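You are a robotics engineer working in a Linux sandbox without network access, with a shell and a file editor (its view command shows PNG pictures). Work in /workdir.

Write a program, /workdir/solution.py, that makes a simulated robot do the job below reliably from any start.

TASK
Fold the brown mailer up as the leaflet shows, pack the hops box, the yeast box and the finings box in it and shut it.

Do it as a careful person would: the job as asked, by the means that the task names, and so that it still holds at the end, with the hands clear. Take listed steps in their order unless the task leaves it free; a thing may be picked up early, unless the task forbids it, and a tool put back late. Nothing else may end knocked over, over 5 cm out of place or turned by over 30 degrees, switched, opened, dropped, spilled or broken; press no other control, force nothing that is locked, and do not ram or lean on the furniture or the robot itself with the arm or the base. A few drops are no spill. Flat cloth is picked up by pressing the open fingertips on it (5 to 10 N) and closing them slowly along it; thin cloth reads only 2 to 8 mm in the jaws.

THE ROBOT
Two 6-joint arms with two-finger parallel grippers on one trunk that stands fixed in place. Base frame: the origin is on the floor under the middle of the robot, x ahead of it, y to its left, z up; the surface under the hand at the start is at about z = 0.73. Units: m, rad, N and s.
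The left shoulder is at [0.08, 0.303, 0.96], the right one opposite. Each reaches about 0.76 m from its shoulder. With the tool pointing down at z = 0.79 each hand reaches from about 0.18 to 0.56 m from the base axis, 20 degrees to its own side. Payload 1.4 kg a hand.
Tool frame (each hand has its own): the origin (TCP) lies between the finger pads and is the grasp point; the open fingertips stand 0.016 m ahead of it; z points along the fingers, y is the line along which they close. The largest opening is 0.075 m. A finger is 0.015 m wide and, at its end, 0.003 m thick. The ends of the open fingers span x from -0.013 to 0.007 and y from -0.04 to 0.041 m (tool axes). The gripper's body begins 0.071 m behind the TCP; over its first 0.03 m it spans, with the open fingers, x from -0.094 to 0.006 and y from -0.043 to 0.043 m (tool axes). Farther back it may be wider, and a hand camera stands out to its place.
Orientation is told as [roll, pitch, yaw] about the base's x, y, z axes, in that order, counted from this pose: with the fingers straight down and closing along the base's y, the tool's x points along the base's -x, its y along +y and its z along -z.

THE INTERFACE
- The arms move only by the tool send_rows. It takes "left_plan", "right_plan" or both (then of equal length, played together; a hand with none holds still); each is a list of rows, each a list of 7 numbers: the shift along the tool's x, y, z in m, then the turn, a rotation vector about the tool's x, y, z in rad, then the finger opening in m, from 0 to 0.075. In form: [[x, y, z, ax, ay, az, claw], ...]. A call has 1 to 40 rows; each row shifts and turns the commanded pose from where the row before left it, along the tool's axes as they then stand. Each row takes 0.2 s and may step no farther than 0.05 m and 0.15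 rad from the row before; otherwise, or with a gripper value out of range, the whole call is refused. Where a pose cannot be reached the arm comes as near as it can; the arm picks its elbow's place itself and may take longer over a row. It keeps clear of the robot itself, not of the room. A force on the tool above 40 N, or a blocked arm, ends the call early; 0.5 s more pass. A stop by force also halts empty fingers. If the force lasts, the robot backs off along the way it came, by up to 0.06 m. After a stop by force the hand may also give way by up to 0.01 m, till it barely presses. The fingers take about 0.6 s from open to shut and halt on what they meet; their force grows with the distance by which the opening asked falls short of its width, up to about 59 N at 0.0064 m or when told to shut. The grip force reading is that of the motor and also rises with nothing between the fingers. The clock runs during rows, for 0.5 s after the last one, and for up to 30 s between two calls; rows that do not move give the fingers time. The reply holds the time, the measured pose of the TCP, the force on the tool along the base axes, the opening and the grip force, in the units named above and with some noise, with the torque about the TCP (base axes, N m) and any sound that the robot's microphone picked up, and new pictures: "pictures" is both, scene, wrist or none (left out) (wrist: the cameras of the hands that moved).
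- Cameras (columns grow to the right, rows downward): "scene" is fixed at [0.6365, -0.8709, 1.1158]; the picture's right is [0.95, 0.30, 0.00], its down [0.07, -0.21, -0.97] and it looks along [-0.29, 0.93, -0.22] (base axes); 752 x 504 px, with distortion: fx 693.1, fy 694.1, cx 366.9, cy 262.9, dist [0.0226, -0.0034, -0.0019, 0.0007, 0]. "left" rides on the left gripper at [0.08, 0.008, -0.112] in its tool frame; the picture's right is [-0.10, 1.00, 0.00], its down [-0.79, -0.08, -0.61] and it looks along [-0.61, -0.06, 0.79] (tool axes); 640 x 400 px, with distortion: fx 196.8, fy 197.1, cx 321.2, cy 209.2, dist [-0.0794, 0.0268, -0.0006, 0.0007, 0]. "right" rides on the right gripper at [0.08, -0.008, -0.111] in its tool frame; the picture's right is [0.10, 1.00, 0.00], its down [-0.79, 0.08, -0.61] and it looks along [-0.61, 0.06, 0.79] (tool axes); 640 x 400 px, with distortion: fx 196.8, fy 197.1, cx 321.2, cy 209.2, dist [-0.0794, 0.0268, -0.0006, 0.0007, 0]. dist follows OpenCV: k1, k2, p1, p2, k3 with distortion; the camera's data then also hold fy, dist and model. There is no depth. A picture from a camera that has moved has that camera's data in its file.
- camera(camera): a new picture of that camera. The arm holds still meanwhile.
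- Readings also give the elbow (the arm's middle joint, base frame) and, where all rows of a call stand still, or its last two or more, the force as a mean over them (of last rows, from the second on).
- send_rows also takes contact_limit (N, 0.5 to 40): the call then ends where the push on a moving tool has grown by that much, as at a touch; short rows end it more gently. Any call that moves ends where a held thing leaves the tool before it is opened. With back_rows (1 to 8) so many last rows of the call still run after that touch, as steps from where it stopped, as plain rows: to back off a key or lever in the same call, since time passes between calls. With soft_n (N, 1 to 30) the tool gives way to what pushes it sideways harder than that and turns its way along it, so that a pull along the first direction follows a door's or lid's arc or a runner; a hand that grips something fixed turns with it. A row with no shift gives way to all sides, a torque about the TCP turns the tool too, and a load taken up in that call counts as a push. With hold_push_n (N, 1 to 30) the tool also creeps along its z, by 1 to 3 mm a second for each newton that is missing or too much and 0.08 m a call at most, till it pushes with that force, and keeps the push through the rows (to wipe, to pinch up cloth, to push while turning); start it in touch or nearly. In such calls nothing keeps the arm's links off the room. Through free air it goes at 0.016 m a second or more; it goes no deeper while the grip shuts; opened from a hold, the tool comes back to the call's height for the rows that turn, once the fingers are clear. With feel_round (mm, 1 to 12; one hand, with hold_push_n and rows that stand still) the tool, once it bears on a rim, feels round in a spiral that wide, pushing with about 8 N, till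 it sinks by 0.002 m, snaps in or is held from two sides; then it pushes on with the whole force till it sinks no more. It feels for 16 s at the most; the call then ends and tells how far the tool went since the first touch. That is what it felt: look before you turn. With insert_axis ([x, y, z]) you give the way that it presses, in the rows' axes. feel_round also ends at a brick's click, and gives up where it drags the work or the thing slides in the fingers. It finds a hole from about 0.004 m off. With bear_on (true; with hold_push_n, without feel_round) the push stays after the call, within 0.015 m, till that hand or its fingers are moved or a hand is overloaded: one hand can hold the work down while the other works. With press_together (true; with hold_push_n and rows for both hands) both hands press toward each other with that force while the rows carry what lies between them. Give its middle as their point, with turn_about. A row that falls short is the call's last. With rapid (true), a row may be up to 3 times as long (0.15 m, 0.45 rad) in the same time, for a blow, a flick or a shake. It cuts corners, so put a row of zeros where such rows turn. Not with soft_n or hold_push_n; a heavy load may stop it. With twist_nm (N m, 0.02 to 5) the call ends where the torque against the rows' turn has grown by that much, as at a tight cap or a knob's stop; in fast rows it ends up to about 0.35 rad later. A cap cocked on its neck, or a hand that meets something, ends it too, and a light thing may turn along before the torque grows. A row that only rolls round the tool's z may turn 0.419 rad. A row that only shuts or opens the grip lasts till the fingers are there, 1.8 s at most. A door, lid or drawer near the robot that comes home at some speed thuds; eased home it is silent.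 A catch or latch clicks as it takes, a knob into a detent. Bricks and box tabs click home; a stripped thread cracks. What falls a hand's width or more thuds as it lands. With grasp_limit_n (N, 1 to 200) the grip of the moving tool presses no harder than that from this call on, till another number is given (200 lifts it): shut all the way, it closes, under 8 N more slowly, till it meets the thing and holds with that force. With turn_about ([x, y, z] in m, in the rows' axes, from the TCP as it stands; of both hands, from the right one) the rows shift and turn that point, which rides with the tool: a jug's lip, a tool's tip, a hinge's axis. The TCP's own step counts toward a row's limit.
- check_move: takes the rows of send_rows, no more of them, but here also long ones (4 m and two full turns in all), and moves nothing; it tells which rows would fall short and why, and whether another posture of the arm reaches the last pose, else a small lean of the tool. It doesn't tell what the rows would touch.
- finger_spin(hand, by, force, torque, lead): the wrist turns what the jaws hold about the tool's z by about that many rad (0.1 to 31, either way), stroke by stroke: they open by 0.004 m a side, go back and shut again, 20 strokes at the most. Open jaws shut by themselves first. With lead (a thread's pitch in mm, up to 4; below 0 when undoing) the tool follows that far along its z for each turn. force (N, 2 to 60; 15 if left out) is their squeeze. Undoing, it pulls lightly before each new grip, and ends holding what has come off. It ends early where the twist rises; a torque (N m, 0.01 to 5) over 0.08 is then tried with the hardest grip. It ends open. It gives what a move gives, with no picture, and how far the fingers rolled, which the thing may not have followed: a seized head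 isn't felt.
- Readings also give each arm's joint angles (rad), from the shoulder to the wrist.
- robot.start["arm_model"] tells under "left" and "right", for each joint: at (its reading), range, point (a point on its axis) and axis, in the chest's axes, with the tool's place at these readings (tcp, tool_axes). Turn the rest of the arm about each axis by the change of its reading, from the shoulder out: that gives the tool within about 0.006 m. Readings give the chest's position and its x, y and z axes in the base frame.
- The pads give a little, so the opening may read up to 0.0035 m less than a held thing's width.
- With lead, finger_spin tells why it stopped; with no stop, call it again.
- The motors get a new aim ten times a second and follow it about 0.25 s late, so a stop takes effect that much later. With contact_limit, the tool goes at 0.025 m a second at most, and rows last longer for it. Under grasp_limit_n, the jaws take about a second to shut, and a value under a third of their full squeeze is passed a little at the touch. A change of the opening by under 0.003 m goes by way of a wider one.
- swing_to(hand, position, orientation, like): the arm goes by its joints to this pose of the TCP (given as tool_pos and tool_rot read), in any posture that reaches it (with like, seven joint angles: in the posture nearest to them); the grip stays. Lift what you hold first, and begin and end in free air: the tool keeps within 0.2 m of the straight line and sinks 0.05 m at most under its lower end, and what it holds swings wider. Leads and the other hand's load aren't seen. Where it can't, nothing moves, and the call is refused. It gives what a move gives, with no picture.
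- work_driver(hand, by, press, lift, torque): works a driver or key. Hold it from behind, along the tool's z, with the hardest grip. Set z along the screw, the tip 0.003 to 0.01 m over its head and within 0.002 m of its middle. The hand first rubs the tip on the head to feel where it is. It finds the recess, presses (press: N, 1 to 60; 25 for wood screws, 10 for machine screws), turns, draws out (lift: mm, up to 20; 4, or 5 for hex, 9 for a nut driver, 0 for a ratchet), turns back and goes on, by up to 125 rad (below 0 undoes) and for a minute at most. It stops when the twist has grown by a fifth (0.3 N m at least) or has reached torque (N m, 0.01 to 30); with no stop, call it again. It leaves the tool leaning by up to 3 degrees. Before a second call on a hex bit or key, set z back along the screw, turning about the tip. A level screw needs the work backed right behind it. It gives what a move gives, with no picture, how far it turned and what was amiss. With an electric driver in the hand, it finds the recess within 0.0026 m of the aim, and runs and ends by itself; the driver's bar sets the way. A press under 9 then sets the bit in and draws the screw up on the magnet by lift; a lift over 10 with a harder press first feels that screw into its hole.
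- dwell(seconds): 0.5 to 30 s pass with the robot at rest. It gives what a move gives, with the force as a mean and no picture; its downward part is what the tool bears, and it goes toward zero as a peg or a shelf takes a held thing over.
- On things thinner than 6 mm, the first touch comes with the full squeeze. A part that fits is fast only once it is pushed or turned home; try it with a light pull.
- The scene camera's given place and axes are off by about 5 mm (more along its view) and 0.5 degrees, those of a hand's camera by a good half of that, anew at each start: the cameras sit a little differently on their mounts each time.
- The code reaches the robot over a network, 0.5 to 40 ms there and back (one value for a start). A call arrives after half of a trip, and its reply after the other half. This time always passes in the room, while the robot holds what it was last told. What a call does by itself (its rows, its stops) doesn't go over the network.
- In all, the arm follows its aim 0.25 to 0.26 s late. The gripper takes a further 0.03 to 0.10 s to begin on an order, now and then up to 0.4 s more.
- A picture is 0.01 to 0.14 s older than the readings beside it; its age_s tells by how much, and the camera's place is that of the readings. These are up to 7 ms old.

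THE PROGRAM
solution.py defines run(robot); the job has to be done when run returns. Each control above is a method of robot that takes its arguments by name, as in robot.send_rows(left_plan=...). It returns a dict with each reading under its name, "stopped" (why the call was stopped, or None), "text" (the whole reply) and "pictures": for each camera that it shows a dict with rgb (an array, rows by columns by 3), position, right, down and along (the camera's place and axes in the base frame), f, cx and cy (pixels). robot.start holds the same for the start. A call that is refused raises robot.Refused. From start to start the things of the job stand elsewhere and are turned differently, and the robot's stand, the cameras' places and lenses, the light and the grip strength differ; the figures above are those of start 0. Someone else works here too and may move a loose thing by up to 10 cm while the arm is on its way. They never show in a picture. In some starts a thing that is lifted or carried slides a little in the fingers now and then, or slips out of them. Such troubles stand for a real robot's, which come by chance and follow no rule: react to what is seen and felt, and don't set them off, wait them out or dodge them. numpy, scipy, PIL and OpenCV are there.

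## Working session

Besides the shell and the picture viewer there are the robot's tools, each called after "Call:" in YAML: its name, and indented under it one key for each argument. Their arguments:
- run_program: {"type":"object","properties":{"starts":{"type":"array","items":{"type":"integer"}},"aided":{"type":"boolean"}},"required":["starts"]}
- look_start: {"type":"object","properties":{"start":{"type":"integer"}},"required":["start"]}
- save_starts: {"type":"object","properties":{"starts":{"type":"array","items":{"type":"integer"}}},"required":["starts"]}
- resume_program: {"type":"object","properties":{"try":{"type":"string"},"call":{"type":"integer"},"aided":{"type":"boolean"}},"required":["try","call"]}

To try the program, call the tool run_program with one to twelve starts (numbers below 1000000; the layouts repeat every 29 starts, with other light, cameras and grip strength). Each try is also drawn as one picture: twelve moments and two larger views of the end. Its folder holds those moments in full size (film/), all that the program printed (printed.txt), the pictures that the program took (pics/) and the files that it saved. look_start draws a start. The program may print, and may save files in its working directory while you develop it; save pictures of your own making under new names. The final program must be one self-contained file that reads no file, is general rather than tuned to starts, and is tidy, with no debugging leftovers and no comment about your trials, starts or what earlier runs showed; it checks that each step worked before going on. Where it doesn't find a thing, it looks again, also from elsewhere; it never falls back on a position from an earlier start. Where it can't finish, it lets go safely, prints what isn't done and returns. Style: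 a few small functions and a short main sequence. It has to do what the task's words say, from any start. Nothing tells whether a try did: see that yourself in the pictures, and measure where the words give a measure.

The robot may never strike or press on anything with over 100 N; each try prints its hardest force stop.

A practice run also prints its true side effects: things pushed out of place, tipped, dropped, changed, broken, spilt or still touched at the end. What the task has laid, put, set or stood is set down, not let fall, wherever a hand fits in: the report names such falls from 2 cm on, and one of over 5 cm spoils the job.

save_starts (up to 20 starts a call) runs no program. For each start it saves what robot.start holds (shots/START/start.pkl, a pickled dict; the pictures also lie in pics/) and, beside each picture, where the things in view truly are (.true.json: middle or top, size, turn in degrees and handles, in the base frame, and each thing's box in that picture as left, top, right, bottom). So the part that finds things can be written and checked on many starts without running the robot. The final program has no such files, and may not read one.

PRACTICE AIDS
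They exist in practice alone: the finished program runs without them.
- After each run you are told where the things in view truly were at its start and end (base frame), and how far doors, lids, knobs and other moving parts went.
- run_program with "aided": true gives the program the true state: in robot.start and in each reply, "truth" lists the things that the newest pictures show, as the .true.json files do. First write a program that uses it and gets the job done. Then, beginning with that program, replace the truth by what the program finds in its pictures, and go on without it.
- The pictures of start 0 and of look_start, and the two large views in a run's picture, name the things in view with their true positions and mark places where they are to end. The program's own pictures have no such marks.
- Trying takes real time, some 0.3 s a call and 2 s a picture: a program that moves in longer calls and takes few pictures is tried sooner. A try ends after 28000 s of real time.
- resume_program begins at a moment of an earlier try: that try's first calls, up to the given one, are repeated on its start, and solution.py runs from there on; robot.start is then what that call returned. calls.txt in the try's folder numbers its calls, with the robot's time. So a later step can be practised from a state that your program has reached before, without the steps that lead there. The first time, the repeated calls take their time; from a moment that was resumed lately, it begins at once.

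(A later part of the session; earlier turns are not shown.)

```bash
cd /workdir; cat src/a_core.py src/d_moves.py src/d_survey.py
```

```text
"""Fold the brown mailer, pack the three boxes in it and shut it.

Lengths are in mm and angles in degrees, except for joints (rad). The mailer's own axes are
u (toward the lid), v (to the left) and z (up from the table), from the middle of its base.
A side is +1 for left and -1 for right; most moves are written for the left and mirrored.
"""
from contextlib import suppress
from functools import cached_property
from itertools import product

import cv2
import numpy as np
from scipy.ndimage import map_coordinates
from scipy.spatial.transform import Rotation

LEFT, RIGHT = SIDES = (1, -1)
SIDE_NAME = {LEFT: "left", RIGHT: "right"}
TABLE_HEIGHT = 730.0


class Trouble(Exception):
    """A step that could not be brought to its end."""


class Interrupted(Trouble):
    """A move that was stopped, or a grip that caught nothing; the step may be tried again."""


# ---------------------------------------------------------------- geometry

def frame(origin=(0, 0, 0), axes=np.eye(3)):
    matrix = np.eye(4)
    matrix[:3, :3], matrix[:3, 3] = axes, origin
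    return matrix


def turned(vector):
    return cv2.Rodrigues(np.asarray(vector, float))[0]


def nudge(six):
    """The frame of a shift (first three numbers) and a rotation vector (last three)."""
    return frame(six[:3], turned(six[3:]))


def on_table(x, y, yaw):
    return frame((x, y, 0), turned((0, 0, np.radians(yaw))))


def carry(matrix, points):
    return np.asarray(points, float) @ matrix[:3, :3].T + matrix[:3, 3]


def difference(start, end):
    """Shift and rotation vector that lead from one frame to another, in the axes of the first."""
    step = np.linalg.inv(start) @ end
    return np.r_[step[:3, 3], Rotation.from_matrix(step[:3, :3]).as_rotvec()]


def cos(degrees):
    return np.cos(np.radians(degrees))


def sin(degrees):
    return np.sin(np.radians(degrees))


def blend(key, table):
    """The values of a table, interpolated between its keys."""
    return [np.interp(key, list(table), column) for column in zip(*table.values())]


def sample(image, spots):
    """The values of an image at these spots (column, row)."""
    if image.ndim == 3:
        return np.stack([sample(layer, spots) for layer in np.moveaxis(image, 2, 0)], -1)
    return map_coordinates(image, [spots[..., 1], spots[..., 0]], order=1, mode="nearest")


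def in_mm(position):
    """A position as the robot tells it, in mm and counted from the table top."""
    return np.asarray(position, float) * 1000 - (0, 0, TABLE_HEIGHT)


# ---------------------------------------------------------------- arms

FINGERS_DOWN = np.diag([-1.0, 1.0, -1.0])
TIP_TO_TCP = frame((0, 0, -16))
WRIST_TO_TIP = np.array([44, 0, 182.5])
CAMERA_END = (100, 0, -135)
CHEST_CORNER = (165, 385, 150)
JOINT_LOW = np.array([-2.583, -1.536, 0.45, -1.536, 0.035, -2.059])
JOINT_HIGH = np.array([3.019, 2.059, 3.054, 1.536, 3.107, 2.059])
STIFFNESS = np.array([300, 300, 300, 20, 20, 10]) * 1000
FRICTION_LAG = np.array([0.5, 3, 1.5, 8, 7.5, 11]) / 1000
# Errors of an arm: joint offsets, place of its foot, place of its camera, sag and backlash.
TRIM_USUAL = np.r_[np.zeros(18), 4, 2, 8, 4, 2, 2, -1.3, -1, 0, -2.2, -2.1, -3.5] / 1000
TRIM_SPREAD = np.r_[0.02, 0.015, 0.015, [0.04] * 3, 12, 8, 6, 0.006, 0.006, 1e-4, [3] * 3, [0.006] * 3,
                    [0.008] * 4, [0.002] * 2, [0.001] * 6]


def hand_axes(yaw, lean, pitch):
    """Yaw turns the jaws, lean tilts the pads, and pitch swings the fingers in the pads' plane."""
    return Rotation.from_euler("ZXY", (yaw, lean, pitch), degrees=True).as_matrix() @ FINGERS_DOWN


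def hand_frame(stop):
    """The fingertips' frame at a stop: x, y, z, yaw, lean, pitch, opening and the push (N) along x, y, z."""
    return frame(stop[:3], hand_axes(*stop[3:6]))


def opened(stop, opening):
    return np.r_[stop[:6], opening, stop[7:]]


def at_height(stop, z):
    """The same stop at another height, in free air."""
    return np.r_[stop[:2], z, stop[3:7], 0, 0, 0]


class Arm:
    """Kinematics of one arm, with the errors of its readings."""

    def __init__(self, side, reply):
        self.side, self.name = side, SIDE_NAME[side]
        self.foot = frame((60, 300 * side, 960 - TABLE_HEIGHT))
        self.trim = TRIM_USUAL.copy()
        self.drive = np.zeros(6)
        self.table_tint = None
        self.read(reply)
        self.restart(self.opening)

    def forward(self, q):
        """The fingertips' frame at these joint angles, seen from the arm's foot."""
        links = (((0, 0, 0), (0, 0, -self.side * q[0])), ((20, 0, 0), (0, q[1], 0)),
                 ((0, 0, 264), (0, q[2], 0)), ((-60, 0, 245), (0, q[3], 0)),
                 ((0, 0, 74), (self.side * (np.pi / 2 - q[4]), 0, 0)), ((0, 0, 0), (0, 0, -self.side * q[5])))
        place, axes = np.zeros(3), np.eye(3)
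        for offset, rotation in links:
            place, axes = place + axes @ offset, axes @ turned(rotation)
        return frame(place + axes @ WRIST_TO_TIP, axes)

    def inverse(self, tip):
        """The joint angles for a fingertip frame that is given from the arm's foot."""
        wrist, fingers, up = carry(tip, -WRIST_TO_TIP), tip[:3, 2], np.array([0, 0, 1.0])
        heading = np.arctan2(wrist[1], wrist[0])
        out = np.array([np.cos(heading), np.sin(heading), 0])
        sideways = np.arcsin(np.clip(fingers @ np.cross(up, out), -1, 1))
        dip = np.arctan2(fingers @ out, fingers[2]) % (2 * np.pi)
        reach, height = wrist @ out - 20 - 74 * np.sin(dip), wrist[2] - 74 * np.cos(dip)
        upper, fore, kink = 264, np.hypot(60, 245), np.arctan2(60, 245)
        bend = np.arccos(np.clip((reach ** 2 + height ** 2 - upper ** 2 - fore ** 2) / (2 * upper * fore), -1, 1))
        shoulder = np.arctan2(reach, height) - np.arctan2(fore * np.sin(bend), upper + fore * np.cos(bend))
        unrolled = out * np.cos(dip) - up * np.sin(dip)
        roll = np.arctan2(np.cross(unrolled, tip[:3, 0]) @ fingers, unrolled @ tip[:3, 0])
        return np.array([-self.side * heading, shoulder, bend + kink, dip - shoulder - bend - kink,
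                         np.pi / 2 + self.side * sideways, -self.side * roll])

    @staticmethod
    def joint_errors(q, drive, trim):
        dip = q[1] + q[2] + q[3]
        load = np.array([np.sin(q[1]), np.sin(q[1] + q[2]), np.sin(dip), -np.cos(q[4]) * np.cos(dip)])
        sag = trim[18:22] * load + np.r_[0, 0, trim[22:24]] * np.tanh(25 * load)
        return trim[:6] + np.r_[0, sag, 0] + trim[24:] * drive

    def true_tip(self, q, drive, trim):
        return self.foot @ nudge(trim[6:12]) @ self.forward(q + self.joint_errors(q, drive, trim))

    def joints_for(self, stop):
        """The joint readings at which the fingertips truly are at a stop."""
        q = self.inverse(np.linalg.inv(self.foot @ nudge(self.trim[6:12])) @ hand_frame(stop))
        return q - self.joint_errors(q, self.drive, self.trim)

    def give(self, q, push):
        """How far the soft joints give when the fingertips push with this force."""
        if not push.any():
            return 0
        levers = np.array([self.forward(q + step)[:3, 3] for step in np.eye(6) / 1000]) - self.forward(q)[:3, 3]
        return levers * 1000 @ push / STIFFNESS

    def room(self, stop):
        """How far (rad) the joints stay from their limits at a stop, and the camera (dm) from the robot's chest."""
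        q = self.joints_for(stop)
        camera = carry(hand_frame(stop), CAMERA_END)
        return min(*(q - JOINT_LOW), *(JOINT_HIGH - q), (np.abs(camera) - CHEST_CORNER).max() / 100)

    def read(self, reply):
        axes = Rotation.from_euler("xyz", reply[self.name + "_tool_rot"]).as_matrix() @ FINGERS_DOWN
        self.told = frame(in_mm(reply[self.name + "_tool_pos"]), axes) @ np.linalg.inv(TIP_TO_TCP)
        self.q = self.inverse(np.linalg.inv(self.foot) @ self.told)
        self.opening = reply[self.name + "_gripper_width"] * 1000

    @property
    def tip(self):
        return self.true_tip(self.q, self.drive, self.trim)

    def standing(self, opening):
        """The stop at which the hand now is."""
        angles = Rotation.from_matrix(self.tip[:3, :3] @ FINGERS_DOWN).as_euler("ZXY", degrees=True)
        return np.r_[self.tip[:3, 3], angles, opening, 0, 0, 0]

    def restart(self, opening):
        """Count the next rows from where the arm stands."""
        self.stop, self.aim, self.sent = self.standing(opening), self.q, self.told @ TIP_TO_TCP

    def step(self, stop):
        """The shift and turn that lead on to a stop, aimed ahead by what the push and the joints' friction take."""
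        q = self.joints_for(stop)
        self.drive = np.clip(self.drive + (q - self.aim) / 0.004, -1, 1)
        target = self.foot @ self.forward(q + FRICTION_LAG * self.drive + self.give(q, stop[7:])) @ TIP_TO_TCP
        step = difference(self.sent, target)
        self.stop, self.aim, self.sent = stop, q, target
        return np.r_[step[:3] / 1000, step[3:], np.clip(stop[6], 0, 75) / 1000]


class Picture:
    """A picture, with the camera's place as well as it is known."""

    def __init__(self, data, arm=None):
        self.rgb, self.arm = np.asarray(data["rgb"]), arm
        self.lens = np.array([[data["f"], 0, data["cx"]], [0, data.get("fy", data["f"]), data["cy"]], [0, 0, 1.0]])
        self.distortion = np.array(data.get("dist", np.zeros(5)), float)
        self.mount = frame(in_mm(data["position"]), np.array([data["right"], data["down"], data["along"]]).T)
        if arm:
            self.mount = np.linalg.inv(arm.told) @ self.mount
            self.q, self.drive, self.opening = arm.q, arm.drive, arm.opening

    @cached_property
    def logs(self):
        return np.log(cv2.GaussianBlur(self.rgb.astype(np.float32), (0, 0), 0.7) + 6)

    @cached_property
    def edges(self):
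        return Edges(self)

    def camera(self, trim=None):
        if not self.arm:
            return self.mount
        trim = self.arm.trim if trim is None else trim
        return self.arm.true_tip(self.q, self.drive, trim) @ self.mount @ nudge(trim[12:18])

    def project(self, camera, points):
        seen = (points - camera[:3, 3]) @ camera[:3, :3]
        depth = np.maximum(seen[..., 2], 1.0)
        x, y = seen[..., 0] / depth, seen[..., 1] / depth
        k1, k2, p1, p2, k3 = self.distortion
        r = np.minimum(x * x + y * y, 6.0)
        gain = 1 + r * (k1 + r * (k2 + r * k3))
        x, y = x * gain + 2 * p1 * x * y + p2 * (r + 2 * x * x), y * gain + p1 * (r + 2 * y * y) + 2 * p2 * x * y
        return np.stack([x, y], -1) * np.diag(self.lens)[:2] + self.lens[:2, 2]

    def shows(self, pixels, border=4):
        return ((pixels > border) & (pixels < np.array(self.rgb.shape[1::-1]) - 1 - border)).all(-1)


class Rig:
    """Both arms and the cameras. The lane is the y along which the mailer is worked on."""

    def __init__(self, robot):
        self.robot, self.reply = robot, robot.start
        self.arms = {side: Arm(side, robot.start) for side in SIDES}
        self.lane, self.clicks = 0, 0

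    def take(self, reply):
        self.reply = reply
        self.clicks += reply["text"].count("click")
        for arm in self.arms.values():
            arm.read(reply)

    def pictures(self):
        arms = {arm.name: arm for arm in self.arms.values()}
        return [Picture(data, arms.get(name)) for name, data in self.reply["pictures"].items()]

    def move(self, ways, speed=200, pictures="none", **options):
        """Lead each hand through its stops (ways: side -> stops), in step."""
        plans = {side: [] for side in ways}
        for stops in zip(*ways.values()):
            legs = [(side, self.arms[side].stop, np.asarray(stop, float)) for side, stop in zip(ways, stops)]
            count = int(max(max(np.linalg.norm((b - a)[:3]) / (0.2 * speed), np.abs(b - a)[3:6].sum() / 7)
                            + np.abs(b - a)[7:] @ (0.3, 0.3, 0.1)
                            for _, a, b in legs)) + 1
            for k in range(1, count + 1):
                steps = {side: self.arms[side].step(opened(a + (b - a) * k / count, b[6])) for side, a, b in legs}
                parts = int(max(max(np.linalg.norm(step[:3]) / 0.049, np.linalg.norm(step[3:6]) / 0.148)
                                for step in steps.values())) + 1
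                for side, step in steps.items():
                    plans[side] += [np.r_[step[:3] @ turned(step[3:6] * j / parts) / parts, step[3:6] / parts, step[6]].tolist()
                                    for j in range(parts)]
        total = len(next(iter(plans.values())))
        for first in range(0, total, 40):
            rows = {SIDE_NAME[side] + "_plan": plan[first:first + 40] for side, plan in plans.items()}
            self.take(self.robot.send_rows(pictures=pictures if first + 40 >= total else "none", **rows, **options))
            if self.reply["stopped"] or "out of reach" in self.reply["text"]:
                for side in ways:
                    self.arms[side].restart(self.arms[side].stop[6])
                if self.reply["stopped"] or first + 40 < total:
                    raise Interrupted("the arm was stopped")

    def swing(self, side, stop):
        """Go to a stop in free air by the joints; this also fixes the pose that rows count from."""
        arm = self.arms[side]
        arm.step(opened(stop, arm.stop[6]))
        position = (arm.sent[:3, 3] + (0, 0, TABLE_HEIGHT)) / 1000
        angles = Rotation.from_matrix(arm.sent[:3, :3] @ FINGERS_DOWN).as_euler("xyz")
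        self.take(self.robot.swing_to(hand=arm.name, position=position.tolist(), orientation=angles.tolist()))

    def wait(self, seconds):
        self.take(self.robot.dwell(seconds=seconds))


# ---------------------------------------------------------------- basic moves

TRAVEL_HEIGHT = 130
# Places from which the hands look at the mailer: u, v, z, yaw, lean and pitch of the left one.
VIEWS = ((-70, 200, 190, -50, 0, -35), (-30, 190, 230, -80, 0, -15), (-40, 230, 230, -25, -15, -15))


def way_to(rig, side, stop, height=TRAVEL_HEIGHT):
    """Stops that lead up, across and down to a stop."""
    now = rig.arms[side].stop
    return [at_height(now, max(now[2], height)), at_height(stop, max(stop[2], height)), stop]


def travel(rig, stops, height=TRAVEL_HEIGHT, **options):
    rig.move({side: way_to(rig, side, stop, height) for side, stop in stops.items()}, **options)


def rest_stop(rig, side):
    return Mailer((0, rig.lane, 0)).stop(side, 330, 290, 170, -35, 0, -10, 75)


def check_grip(rig, side, least=0.8, most=7):
    if not least < rig.arms[side].opening < most:
        raise Interrupted("the jaws do not hold what they should")


def let_go(rig):
    """Open the jaws where they are and draw each hand back along its fingers."""
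    for side, arm in rig.arms.items():
        here = arm.standing(min(arm.opening + 30, 75))
        back = np.r_[carry(hand_frame(here), (0, 0, -110 * (here[2] < 185))), here[3:]]
        with suppress(Interrupted):
            rig.move({side: [here] * 3 + [back]}, speed=100, grasp_limit_n=200)


def across(mailer, side, u, v, yaw=0, finger=1, pitch=-15):
    """Stops for a finger that works across the crease at (u, v): so far out from it, so high, leaning so."""
    out = hand_axes(yaw, 0, 0)[:2, 1] * finger

    def stop(distance, z, lean, opening=0, inward=0, down=0):
        return mailer.stop(side, *((u, v) + out * distance), z, yaw, lean * finger, pitch, opening, finger,
                           (*(-out * inward), -down))
    return stop


def land(rig, stops, height=TRAVEL_HEIGHT):
    """Set the fingertips down at these stops; how much higher than expected each hand finds its ground."""
    travel(rig, {side: at_height(stop, stop[2] + 10) for side, stop in stops.items()}, height)
    rig.move({side: [np.r_[at_height(stop, stop[2] - 0.5)[:7], 0, 0, -4]] for side, stop in stops.items()}, speed=20)
    return {side: np.eye(10)[2] * (rig.arms[side].tip[2, 3] - stop[2]) for side, stop in stops.items()}


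def lift_edge(rig, side, flap, length, hold, angle=44, force=10):
    """Bend a flap up off the table by friction on its edge, while the other hand holds the card down."""
    def stop(turn, down):
        return flap(length * cos(turn), length * sin(turn) + 1, 0.6 * turn - 11, 60, force * cos(turn),
                    force * sin(turn) + down) + ground[side]

    ground = land(rig, {side: flap(length + 3, 1, -11, 70), -side: hold})
    rig.move({side: [flap(length - 3, 1, -11, 60, 3, 6) + ground[side], stop(0, 7)], -side: [hold + ground[-side]] * 2})
    rig.move({side: [stop(0, down) for down in (5, 3, 1, -1)]
              + [stop(turn, -1) for turn in (2, 5, *np.linspace(9, angle, 7))]}, speed=30)  #D lifted
    rig.move({side: [flap(length, length * sin(angle), -11, 70), flap(length + 15, length * sin(angle), -11, 70)]})


def hold_down(rig, side, hold, height=TRAVEL_HEIGHT):
    rig.move({side: [hold + land(rig, {side: hold}, height)[side]]})


def look(rig, mailer, goal=None):
    """Find the mailer anew. The goal holds the folds that were worked on, with the angles they should be within."""
    goal = goal or {}
    springy = [name for name in ("back", "lid", "front") if mailer.folds["back"] > 10 and mailer.folds[name]]
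    ranges = {name: (mailer.folds[name] - 20, mailer.folds[name] + 20) for name in springy}
    ranges |= {name: (min(low, -4), 130) for name, (low, _) in goal.items()}
    hoped = Mailer(mailer.place, mailer.folds | {name: np.mean(limits) for name, limits in goal.items()})
    anchor = Mailer((np.clip(mailer.place[0], 340, 420), np.clip(mailer.place[1], -80, 80), 0))
    pictures = []
    for view in VIEWS:
        rig.move({side: way_to(rig, side, anchor.stop(side, *view, 75), 100) for side in SIDES}, pictures="wrist")
        pictures += rig.pictures()
        for reach in (40, 144):
            found = max((track(pictures, guess, ranges, reach) for guess in (hoped, mailer)[:1 + bool(goal)]),
                        key=lambda option: merit(pictures, option))
            met, expected = support(pictures, found)
            if met > 0.55 * expected:
                mailer.place, mailer.folds = found.place, found.folds
                report(mailer, met / expected, ranges)  #D
                return
    raise Trouble("the mailer is not to be seen")


def attempt(rig, mailer, goal, step, *arguments):
    """Try a step and look at the outcome; whether the folds are then within their goal."""
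    try:
        step(rig, mailer, *arguments)
    except Interrupted:
        note("interrupted", step.__name__)  #D
        let_go(rig)
    look(rig, mailer, goal)
    return all(low <= mailer.folds[name] <= high for name, (low, high) in goal.items())


def achieve(rig, mailer, complaint, goal, step, *arguments, tries=3):
    if not any(attempt(rig, mailer, goal, step, *arguments) for _ in range(tries)):
        raise Trouble(complaint)


# Views of the flat blank: a sideways shift of both hands, then x, y, z, yaw, lean and pitch of the left one.
SURVEY = ((0, -10, 190, 220, -35, 0, -15), (0, -30, 170, 170, 0, -10, 0), (-80, 20, 140, 90, -80, 0, -25),
          (-90, 60, 140, 130, -40, -20, -20), (-70, -30, 140, 80, 20, -30, 0), (0, 30, 150, 70, -90, 10, 0),
          (80, 80, 150, 90, 0, -25, -15), (90, -20, 140, 130, -70, -15, -10), (70, 40, 140, 80, -20, 0, 8),
          (0, -20, 150, 70, 10, -5, -25), (0, 50, 170, 150, -60, 15, 5), (0, 160, 170, 180, -70, 0, -20),
          (0, 150, 270, 190, 0, 0, -25), (0, 0, 330, 190, 0, 0, -5))


def sight_blank(picture, mailer):
    """The sighting of the flat blank in a picture; it is sought all over the table if it is not where expected."""
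    guess = Mailer(mailer.place)
    for _ in range(2):
        camera, covariance, agreeing = place_camera(picture, guess)
        if agreeing > 110:
            mailer.place = guess.place
            return picture, np.linalg.inv(on_table(*guess.place)) @ camera, covariance
        search([picture], guess, 210, 54, 15)
    return None


def survey(rig):
    """Look at the flat blank from many postures, to learn where it lies and where the hands truly are."""
    mailer, pictures, sightings = Mailer((340, 0, 0)), [], []
    for shift, u, v, z, *angles in SURVEY:
        anchor = Mailer((np.clip(mailer.place[0], 330, 360), np.clip(mailer.place[1], -50, 50), 0))
        stops = {side: anchor.stop(side, u, v + shift * side, z, *angles, opening=75) for side in SIDES}
        rig.move({side: [stop] * 2 for side, stop in stops.items()}, pictures="wrist")
        pictures += rig.pictures()
        sightings += filter(None, (sight_blank(picture, mailer) for picture in pictures[-2:]))
        if 0 < len(sightings) < 6:
            calibrate(rig, mailer, sightings)
    quality = calibrate(rig, mailer, sightings)
    note("survey", len(sightings), round(quality, 2))  #D
    return mailer, pictures
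```

```bash
cd /workdir; cat src/e_fold.py
```

```text
# ---------------------------------------------------------------- folding

# How far ahead of the robot the mailer lies to be tipped, and for all that follows.
TIPPING_X, WORK_X = 405, 392
SQUARE = (79, 104)


def drag(rig, mailer, place):
    """Drag the blank toward a place, under the fingertips of both hands."""
    def stop(side, at, z, push=(0, 0, 0)):
        return np.r_[Mailer(at).stop(side, 0, 135, z, -50, 0, -10)[:7], push]

    def way(side):
        shift = (stop(side, place, 0) - stop(side, mailer.place, 0))[:2]
        push = (*(shift * 4 / (np.linalg.norm(shift) + 3)), -5)
        return [stop(side, at, 4, push) + ground[side] for at in np.linspace(mailer.place, beyond, 5)] + [
            stop(side, beyond, 5), stop(side, beyond, 30)]

    beyond = place + np.clip(0.3 * (place - mailer.place), -20, 20)
    ground = land(rig, {side: stop(side, mailer.place, 4) for side in SIDES})
    rig.move({side: way(side) for side in SIDES}, speed=70)


def slide(rig, mailer, x):
    """Bring the blank into the lane, so far ahead of the robot and square to it."""
    place = np.array([x, rig.lane, 0])
    for _ in range(6):
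        if (np.abs(mailer.place - place) < (14, 16, 4)).all():
            return
        attempt(rig, mailer, {}, drag, place)
    raise Trouble("the blank does not slide into reach")


def at_lid(mailer, side, wall, lid, along, v, lean, pitch, opening, under=0, push=(0, 0, 0)):
    """A stop for jaws that come at the lid from its side, for these slopes of back wall and lid.

    Lean and pitch count as if the lid lay flat; the lower pad is so far under its outer face."""
    u = 61.4 + 69 * cos(wall) + along * cos(lid) + (under + 1.5) * sin(lid)
    z = 1.5 + 69 * sin(wall) + along * sin(lid) - (under + 1.5) * cos(lid)
    angles = Rotation.from_euler("YXY", (-lid, lean, pitch), degrees=True).as_euler("ZXY", degrees=True)
    return mailer.stop(side, u, v, z, *angles, opening, 1, push)


def lift_wing(rig, mailer, side):
    hold = mailer.stop(-side, 200, 115, 4, -20, -8, -32, push=(0, 0, -17))
    lift_edge(rig, side, across(mailer, side, 200, 87, pitch=-32), 61, hold, 40)


def raise_lid(rig, mailer, side):
    """Lift a wing's edge, slide a finger under it, raise the lid by it and take the wing in the jaws."""
    def under_wing(turn):
        lean, pitch = blend(turn, {10: (-62, -15), 55: (-75, 25)})
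        return at_lid(mailer, side, turn, turn, 76, 96, lean, pitch, 50, -3)

    if mailer.folds["back"] < 8:
        achieve(rig, mailer, "the lid does not lift", {("wing", side): (6, 26)}, lift_wing, side, tries=4)
    hold = on_base(mailer, -side, -8)
    ground = land(rig, {side: at_lid(mailer, side, 0, 0, 76, 157, -62, -15, 50, -3.5), -side: hold}, 70)
    rig.move({side: [at_lid(mailer, side, 0, 0, 76, v, -62, -15, 50, -4.5) + ground[side] for v in (157, 98)],
              -side: [hold + ground[-side]] * 2}, speed=50)
    rig.move({side: [under_wing(turn) for turn in np.linspace(5, 58, 8)] + [holding_wing(mailer, side, 53, 60, 15)] * 5})  #D pinched
    check_grip(rig, side)


def holding_wing(mailer, side, wall, lid, wing, force=0):
    push = (-force * sin(wall), 0, force * cos(wall))
    return opened(at_lid(mailer, side, wall, lid, 76, 96, wing - 90, 25, 3, -9 * sin(wing), push), 0)


def on_base(mailer, side, u):
    return mailer.stop(side, u, 65, 4.5, -90, 0, -30, 66, push=(0, 0, -11))


def on_side_flap(mailer, side):
    return mailer.stop(side, 10, 195, 5, -80, 0, -35, 66, push=(0, 0, -12))


def stand_back_wall(rig, mailer, side):
    """By the wing, fold the back wall far over, from where it springs back nearly upright."""
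    raise_lid(rig, mailer, side)
    hold_down(rig, -side, on_side_flap(mailer, -side), 25)
    rig.move({side: [holding_wing(mailer, side, *step) for step in
                     ((70, 70, 12, 2), (90, 90, 5, 2), (108, 108, -5, 3), (122, 114, -15, 4), (138, 106, -15, 6))]}, speed=60)  #D over
    rig.wait(10)
    mailer.folds["wing", side] = 0
    rig.move({side: [holding_wing(mailer, side, wall, wall, -5) for wall in (120, 100, 82)]})
    rig.move({side: [opened(rig.arms[side].stop, 75)] * 3 + [at_lid(mailer, side, 82, 82, 110, 175, -85, 20, 75, 36)]})


def raise_front_wall(rig, mailer, side):
    """Tip the blank back by its lid, take the front wall between open jaws and bend it up with them."""
    def tipping(slope, off=0):
        return on_lid(mailer, -side, slope, slope + mailer.folds["lid"], 60, 55, off)

    def flap(*where):
        return across(mailer, side, -61.4, 50, -90, -1, -28)(*where)

    def holding(turn):
        return flap(50 * cos(turn), 2 + 50 * sin(turn), turn - 90)

    slide(rig, mailer, TIPPING_X)
    wall = mailer.folds["back"]
    travel(rig, {-side: tipping(wall, 25), side: flap(79, 18, -28, 75)})
    rig.move({-side: [tipping(slope) for slope in np.linspace(wall, 45, 4)]}, speed=60)  #D tipped
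    rig.move({side: [flap(68, 17, -32, 75), flap(42, 19, -38, 75)]
              + [flap(*blend(opening, {0: (27, 36), 40: (41, 21), 75: (42, 19)}), -38, opening)
                 for opening in (66, 57, 48, 40, 32, 24, 16, 8, 0, 0, 0)]}, speed=100)  #D pinched
    check_grip(rig, side, 1, 20)
    rig.move({-side: [tipping(60), tipping(wall, 25), rest_stop(rig, -side)], side: [holding(55)] * 3}, speed=100)
    mailer.place = np.array([mailer.place[0] - 40, rig.lane, 0])
    rig.move({side: [holding(turn) for turn in (80, 95, 108)]}, speed=60)  #D bent
    rig.wait(4)
    rig.move({side: [holding(80), holding(60)] + [flap(35, 42, -30, 20)] * 2 + [flap(45, 85, -20, 20)]}, speed=100)


def stand_front_wall(rig, mailer, side):
    """Fold the front wall far over, from where it springs back upright."""
    def behind(turn, force=0):
        return flap(56 * cos(turn) + 5 * sin(turn), 1.5 + 56 * sin(turn) - 4 * cos(turn), -10, 0,
                    force * sin(turn + 20), -force * cos(turn + 20))

    hold_by_lid(rig, mailer, -side)
    flap = across(mailer, side, -61.4, 22, -90, -1, -20)
    slope = mailer.folds["front"]
    travel(rig, {side: flap(69 * cos(slope) + 20, 54 * sin(slope) - 8, -4)}, 90)
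    rig.move({side: [behind(turn, 2 * (turn > 80)) for turn in np.linspace(slope - 10, 130, 9)]
              + [behind(140, 7), behind(140, 20)]}, speed=60)  #D over
    rig.wait(12)
    rig.move({side: [behind(turn) for turn in (135, 115, 95, 72)] + [at_height(behind(72), 100)]}, speed=100)  #D stood
    release_lid(rig, mailer, -side)


def astride(mailer, side):
    """A stop that presses the card down on both sides of where a side's ears stand."""
    return mailer.stop(side, 0, 88, 4.5, 0, 1, -18, 66, push=(0, 0, -11))


def fold_back_ear(rig, mailer, side):
    """Sweep a back ear round to its wall, from where it springs back square."""
    def beside_ear(turn, radius=46):
        out, inward = radius * cos(turn) + 4.5 * sin(turn), radius * sin(turn) - 4.5 * cos(turn)
        u, z = 61.4 + 20 * cos(wall) - inward * sin(wall), 1.5 + 20 * sin(wall) + inward * cos(wall)
        return mailer.stop(side, u, 95 + out, max(z, 16), *blend(turn, {0: (5, -55, -10), 140: (30, -30, -22)}))

    wall = mailer.folds["back"]
    travel(rig, {side: beside_ear(-15, 90)}, 90)
    rig.move({side: [beside_ear(turn) for turn in np.linspace(-25, 156, 13)]}, speed=100)  #D ear
    rig.wait(7)
    rig.move({side: [beside_ear(turn) for turn in (140, 120, 100, 80)] + [beside_ear(65, 70), at_height(beside_ear(70, 85), 90)]})


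def fold_front_ear(rig, mailer, side):
    """Take a front ear in the jaws, turn it round to its wall and back till it stands square."""
    def on_ear(turn, opening=0, height=46):
        yaw = 90 - max(turn, 25)
        out, inward = 36 * cos(turn), 36 * sin(turn)
        u, z = inward * sin(wall) - height * cos(wall) - 61.4, 1.5 + inward * cos(wall) + height * sin(wall)
        angles = Rotation.from_euler("YZY", (wall - 90, yaw, -12), degrees=True).as_euler("ZXY", degrees=True)
        return mailer.stop(side, u, 95 + out, z, *angles, opening)

    wall, start = min(mailer.folds["front"], 84), mailer.folds["front ear", side]
    travel(rig, {side: on_ear(start + 5, 60, 85)}, 100)
    rig.move({side: [on_ear(start + turn, opening) for turn, opening in ((5, 60), (10, 30), (20, 10), (25, 0), (25, 0))]
              + [on_ear(turn) for turn in np.linspace(start + 40, 160, 9)]}, speed=100)  #D ear
    rig.wait(7)
    rig.move({side: [on_ear(turn) for turn in np.linspace(145, 88, 5)] + [on_ear(88, 40)] * 3 + [on_ear(88, 40, 90)]})


def fold_ears(rig, mailer, side):
    hold_down(rig, -side, astride(mailer, -side))
    for name, fold in (("back ear", fold_back_ear), ("front ear", fold_front_ear)):
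        if not SQUARE[0] <= mailer.folds[name, side] <= SQUARE[1]:
            fold(rig, mailer, side)


def on_lid(mailer, side, wall, lid, along, v, off=0):
    """A stop for fingertips on the lid's inner face, or so far off it, for these slopes of back wall and lid."""
    u, z = 57 + 69 * cos(wall) + along * cos(lid) - off * sin(lid), 3 + 69 * sin(wall) + along * sin(lid) + off * cos(lid)
    return mailer.stop(side, u, v, z, -45, 0, -40)


def roll_side(rig, mailer, side):
    """Raise a side flap and roll it over the ears till its tabs click, while the other hand holds the lid."""
    def under_flap(turn, force=0.6):
        lean, below, opening = blend(turn, {15: (-52, 20, 0), 35: (-44, 14, 0), 60: (-35, 6, 50), 85: (-22, 3, 70)})
        return mailer.stop(side, -3, 98.3 + 127 * cos(turn) + below * sin(turn), 1.5 + 127 * sin(turn) - below * cos(turn),
                           0, lean, -25, opening, -1, (0, -force * sin(turn), force * cos(turn)))

    def on_inner_wall(turn):
        lean, opening, radius = blend(turn, {110: (-20, 70, 52), 150: (-12, 70, 44), 180: (-18, 68, 42),
                                             200: (-14, 56, 46), 225: (-7, 44, 48), 250: (0, 28, 50), 270: (0, 10, 52)})
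        return mailer.stop(side, -3, 91.3 + radius * cos(turn) + 2 * sin(turn), 70.5 + radius * sin(turn) - 3 * cos(turn),
                           0, lean, -28, opening, -1, (0, -1.5 * max(sin(turn), 0), 2 * cos(turn)))

    hold_by_lid(rig, mailer, -side)
    hold, clicks = rig.arms[-side].stop, rig.clicks
    travel(rig, {side: mailer.stop(side, -3, 262, 20, 0, -52, -25)}, 100)
    rig.move({-side: [at_lid(mailer, -side, 88, 80, 95, 83, -90, 16, 0, -1.5)]}, speed=60)  #D tilted
    rig.move({side: [under_flap(16, 0)]}, speed=80)
    rig.move({side: [under_flap(26), under_flap(32)], -side: [at_height(hold, hold[2]), hold]}, speed=60)  #D under
    rig.move({side: [under_flap(turn) for turn in np.linspace(40, 95, 8)]}, speed=100)
    rig.move({side: [on_inner_wall(turn) for turn in (110, 130, 150, 170, *np.linspace(185, 265, 10))]},
             speed=50, grasp_limit_n=25)  #D rolled
    lock_wall(rig, mailer, side, clicks)
    release_lid(rig, mailer, -side)


def lock_wall(rig, mailer, side, clicks):
    """Squeeze a rolled wall together and press it down, till the count of clicks has grown."""
    def on_wall(z, opening=0, force=0):
        return mailer.stop(side, -3, 96, z, 0, 0, -28, opening, push=(0, 0, -force))

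    for _ in range(3):
        rig.move({side: [on_wall(17, rig.arms[side].stop[6])] + [on_wall(17)] * 7 + [on_wall(17, 0, 14)]},
                 speed=50, grasp_limit_n=25)  #D down
        check_grip(rig, side, 6, 13)
        rig.move({side: [on_wall(17, 40)] * 3 + [on_wall(90, 40)]}, grasp_limit_n=200)
        top = mailer.stop(side, -12, 92.5, 73.5, 0, 0, -20, push=(0, 0, -12))
        hold_down(rig, side, top, 90)
        rig.move({side: [rig.arms[side].stop] * 4 + [at_height(top, 90), on_wall(100, 40)]})  #D pressed
        if rig.clicks > clicks:
            return


def holding_lid(mailer, side, wall, lid, push=(0, 0, 0)):
    return at_lid(mailer, side, wall, lid, 90, 58, -90, 25, 0, -1.5, push)


def around_lid(mailer, side, wall, lid, v, opening):
    """A stop for jaws that have the lid's plane midway between them."""
    place = at_lid(mailer, side, wall, lid, 90, v, -90, 25, 0, -1.5)[:3]
    angles = at_lid(mailer, side, wall, 84 - opening / 10, 90, v, opening / 7 - 90, 25, 0)[3:6]
    return np.r_[place, angles, opening, 0, 0, 0]


def hold_by_lid(rig, mailer, side):
    """Take the lid in the jaws, stand the back wall upright and press the mailer on the table by it."""
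    slopes = {0: (90, 84), 75: (mailer.folds["back"], mailer.folds["back"] + mailer.folds["lid"])}
    travel(rig, {side: around_lid(mailer, side, *slopes[75], 170, 75)})
    rig.move({side: [around_lid(mailer, side, *blend(opening, slopes), 58, opening)
                     for opening in (*np.linspace(75, 0, 8), 0, 0)]}, speed=120)
    check_grip(rig, side)
    mailer.place = np.array([WORK_X, rig.lane, 0.0])
    rig.move({side: [holding_lid(mailer, side, 90, 84), holding_lid(mailer, side, 89, 82, (0, 0, -9))]}, speed=60)  #D lid held
    mailer.folds.update(back=90, lid=-8)


def release_lid(rig, mailer, side):
    rig.move({side: [holding_lid(mailer, side, 86, 84)] + [around_lid(mailer, side, 84, 82, 58, 75)] * 2
              + [around_lid(mailer, side, 78, 74, v, 75) for v in (70, 170)]})


def fold_up(rig, mailer):
    """Stand the back and front walls up, turn their ears in and roll the side walls over them."""
    achieve(rig, mailer, "the back wall does not stand", {"back": (50, 90), "lid": (-30, 10)}, stand_back_wall, LEFT)
    achieve(rig, mailer, "the front wall does not lift", {"front": (28, 80)}, raise_front_wall, RIGHT)
    achieve(rig, mailer, "the front wall does not stand", {"front": (76, 96)}, stand_front_wall, RIGHT)
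    for side in (RIGHT, LEFT):
        ears = {(name, side): SQUARE for name in ("back ear", "front ear")}
        achieve(rig, mailer, "the ears do not stay in", ears, fold_ears, side)
    for side in SIDES:
        wall = {(name, side): (70, 110) for name in ("outer", "top", "inner")}
        achieve(rig, mailer, "a side wall does not lock", wall, roll_side, side)
        mailer.folds |= dict.fromkeys([*wall, ("back ear", side), ("front ear", side)], 90)
```

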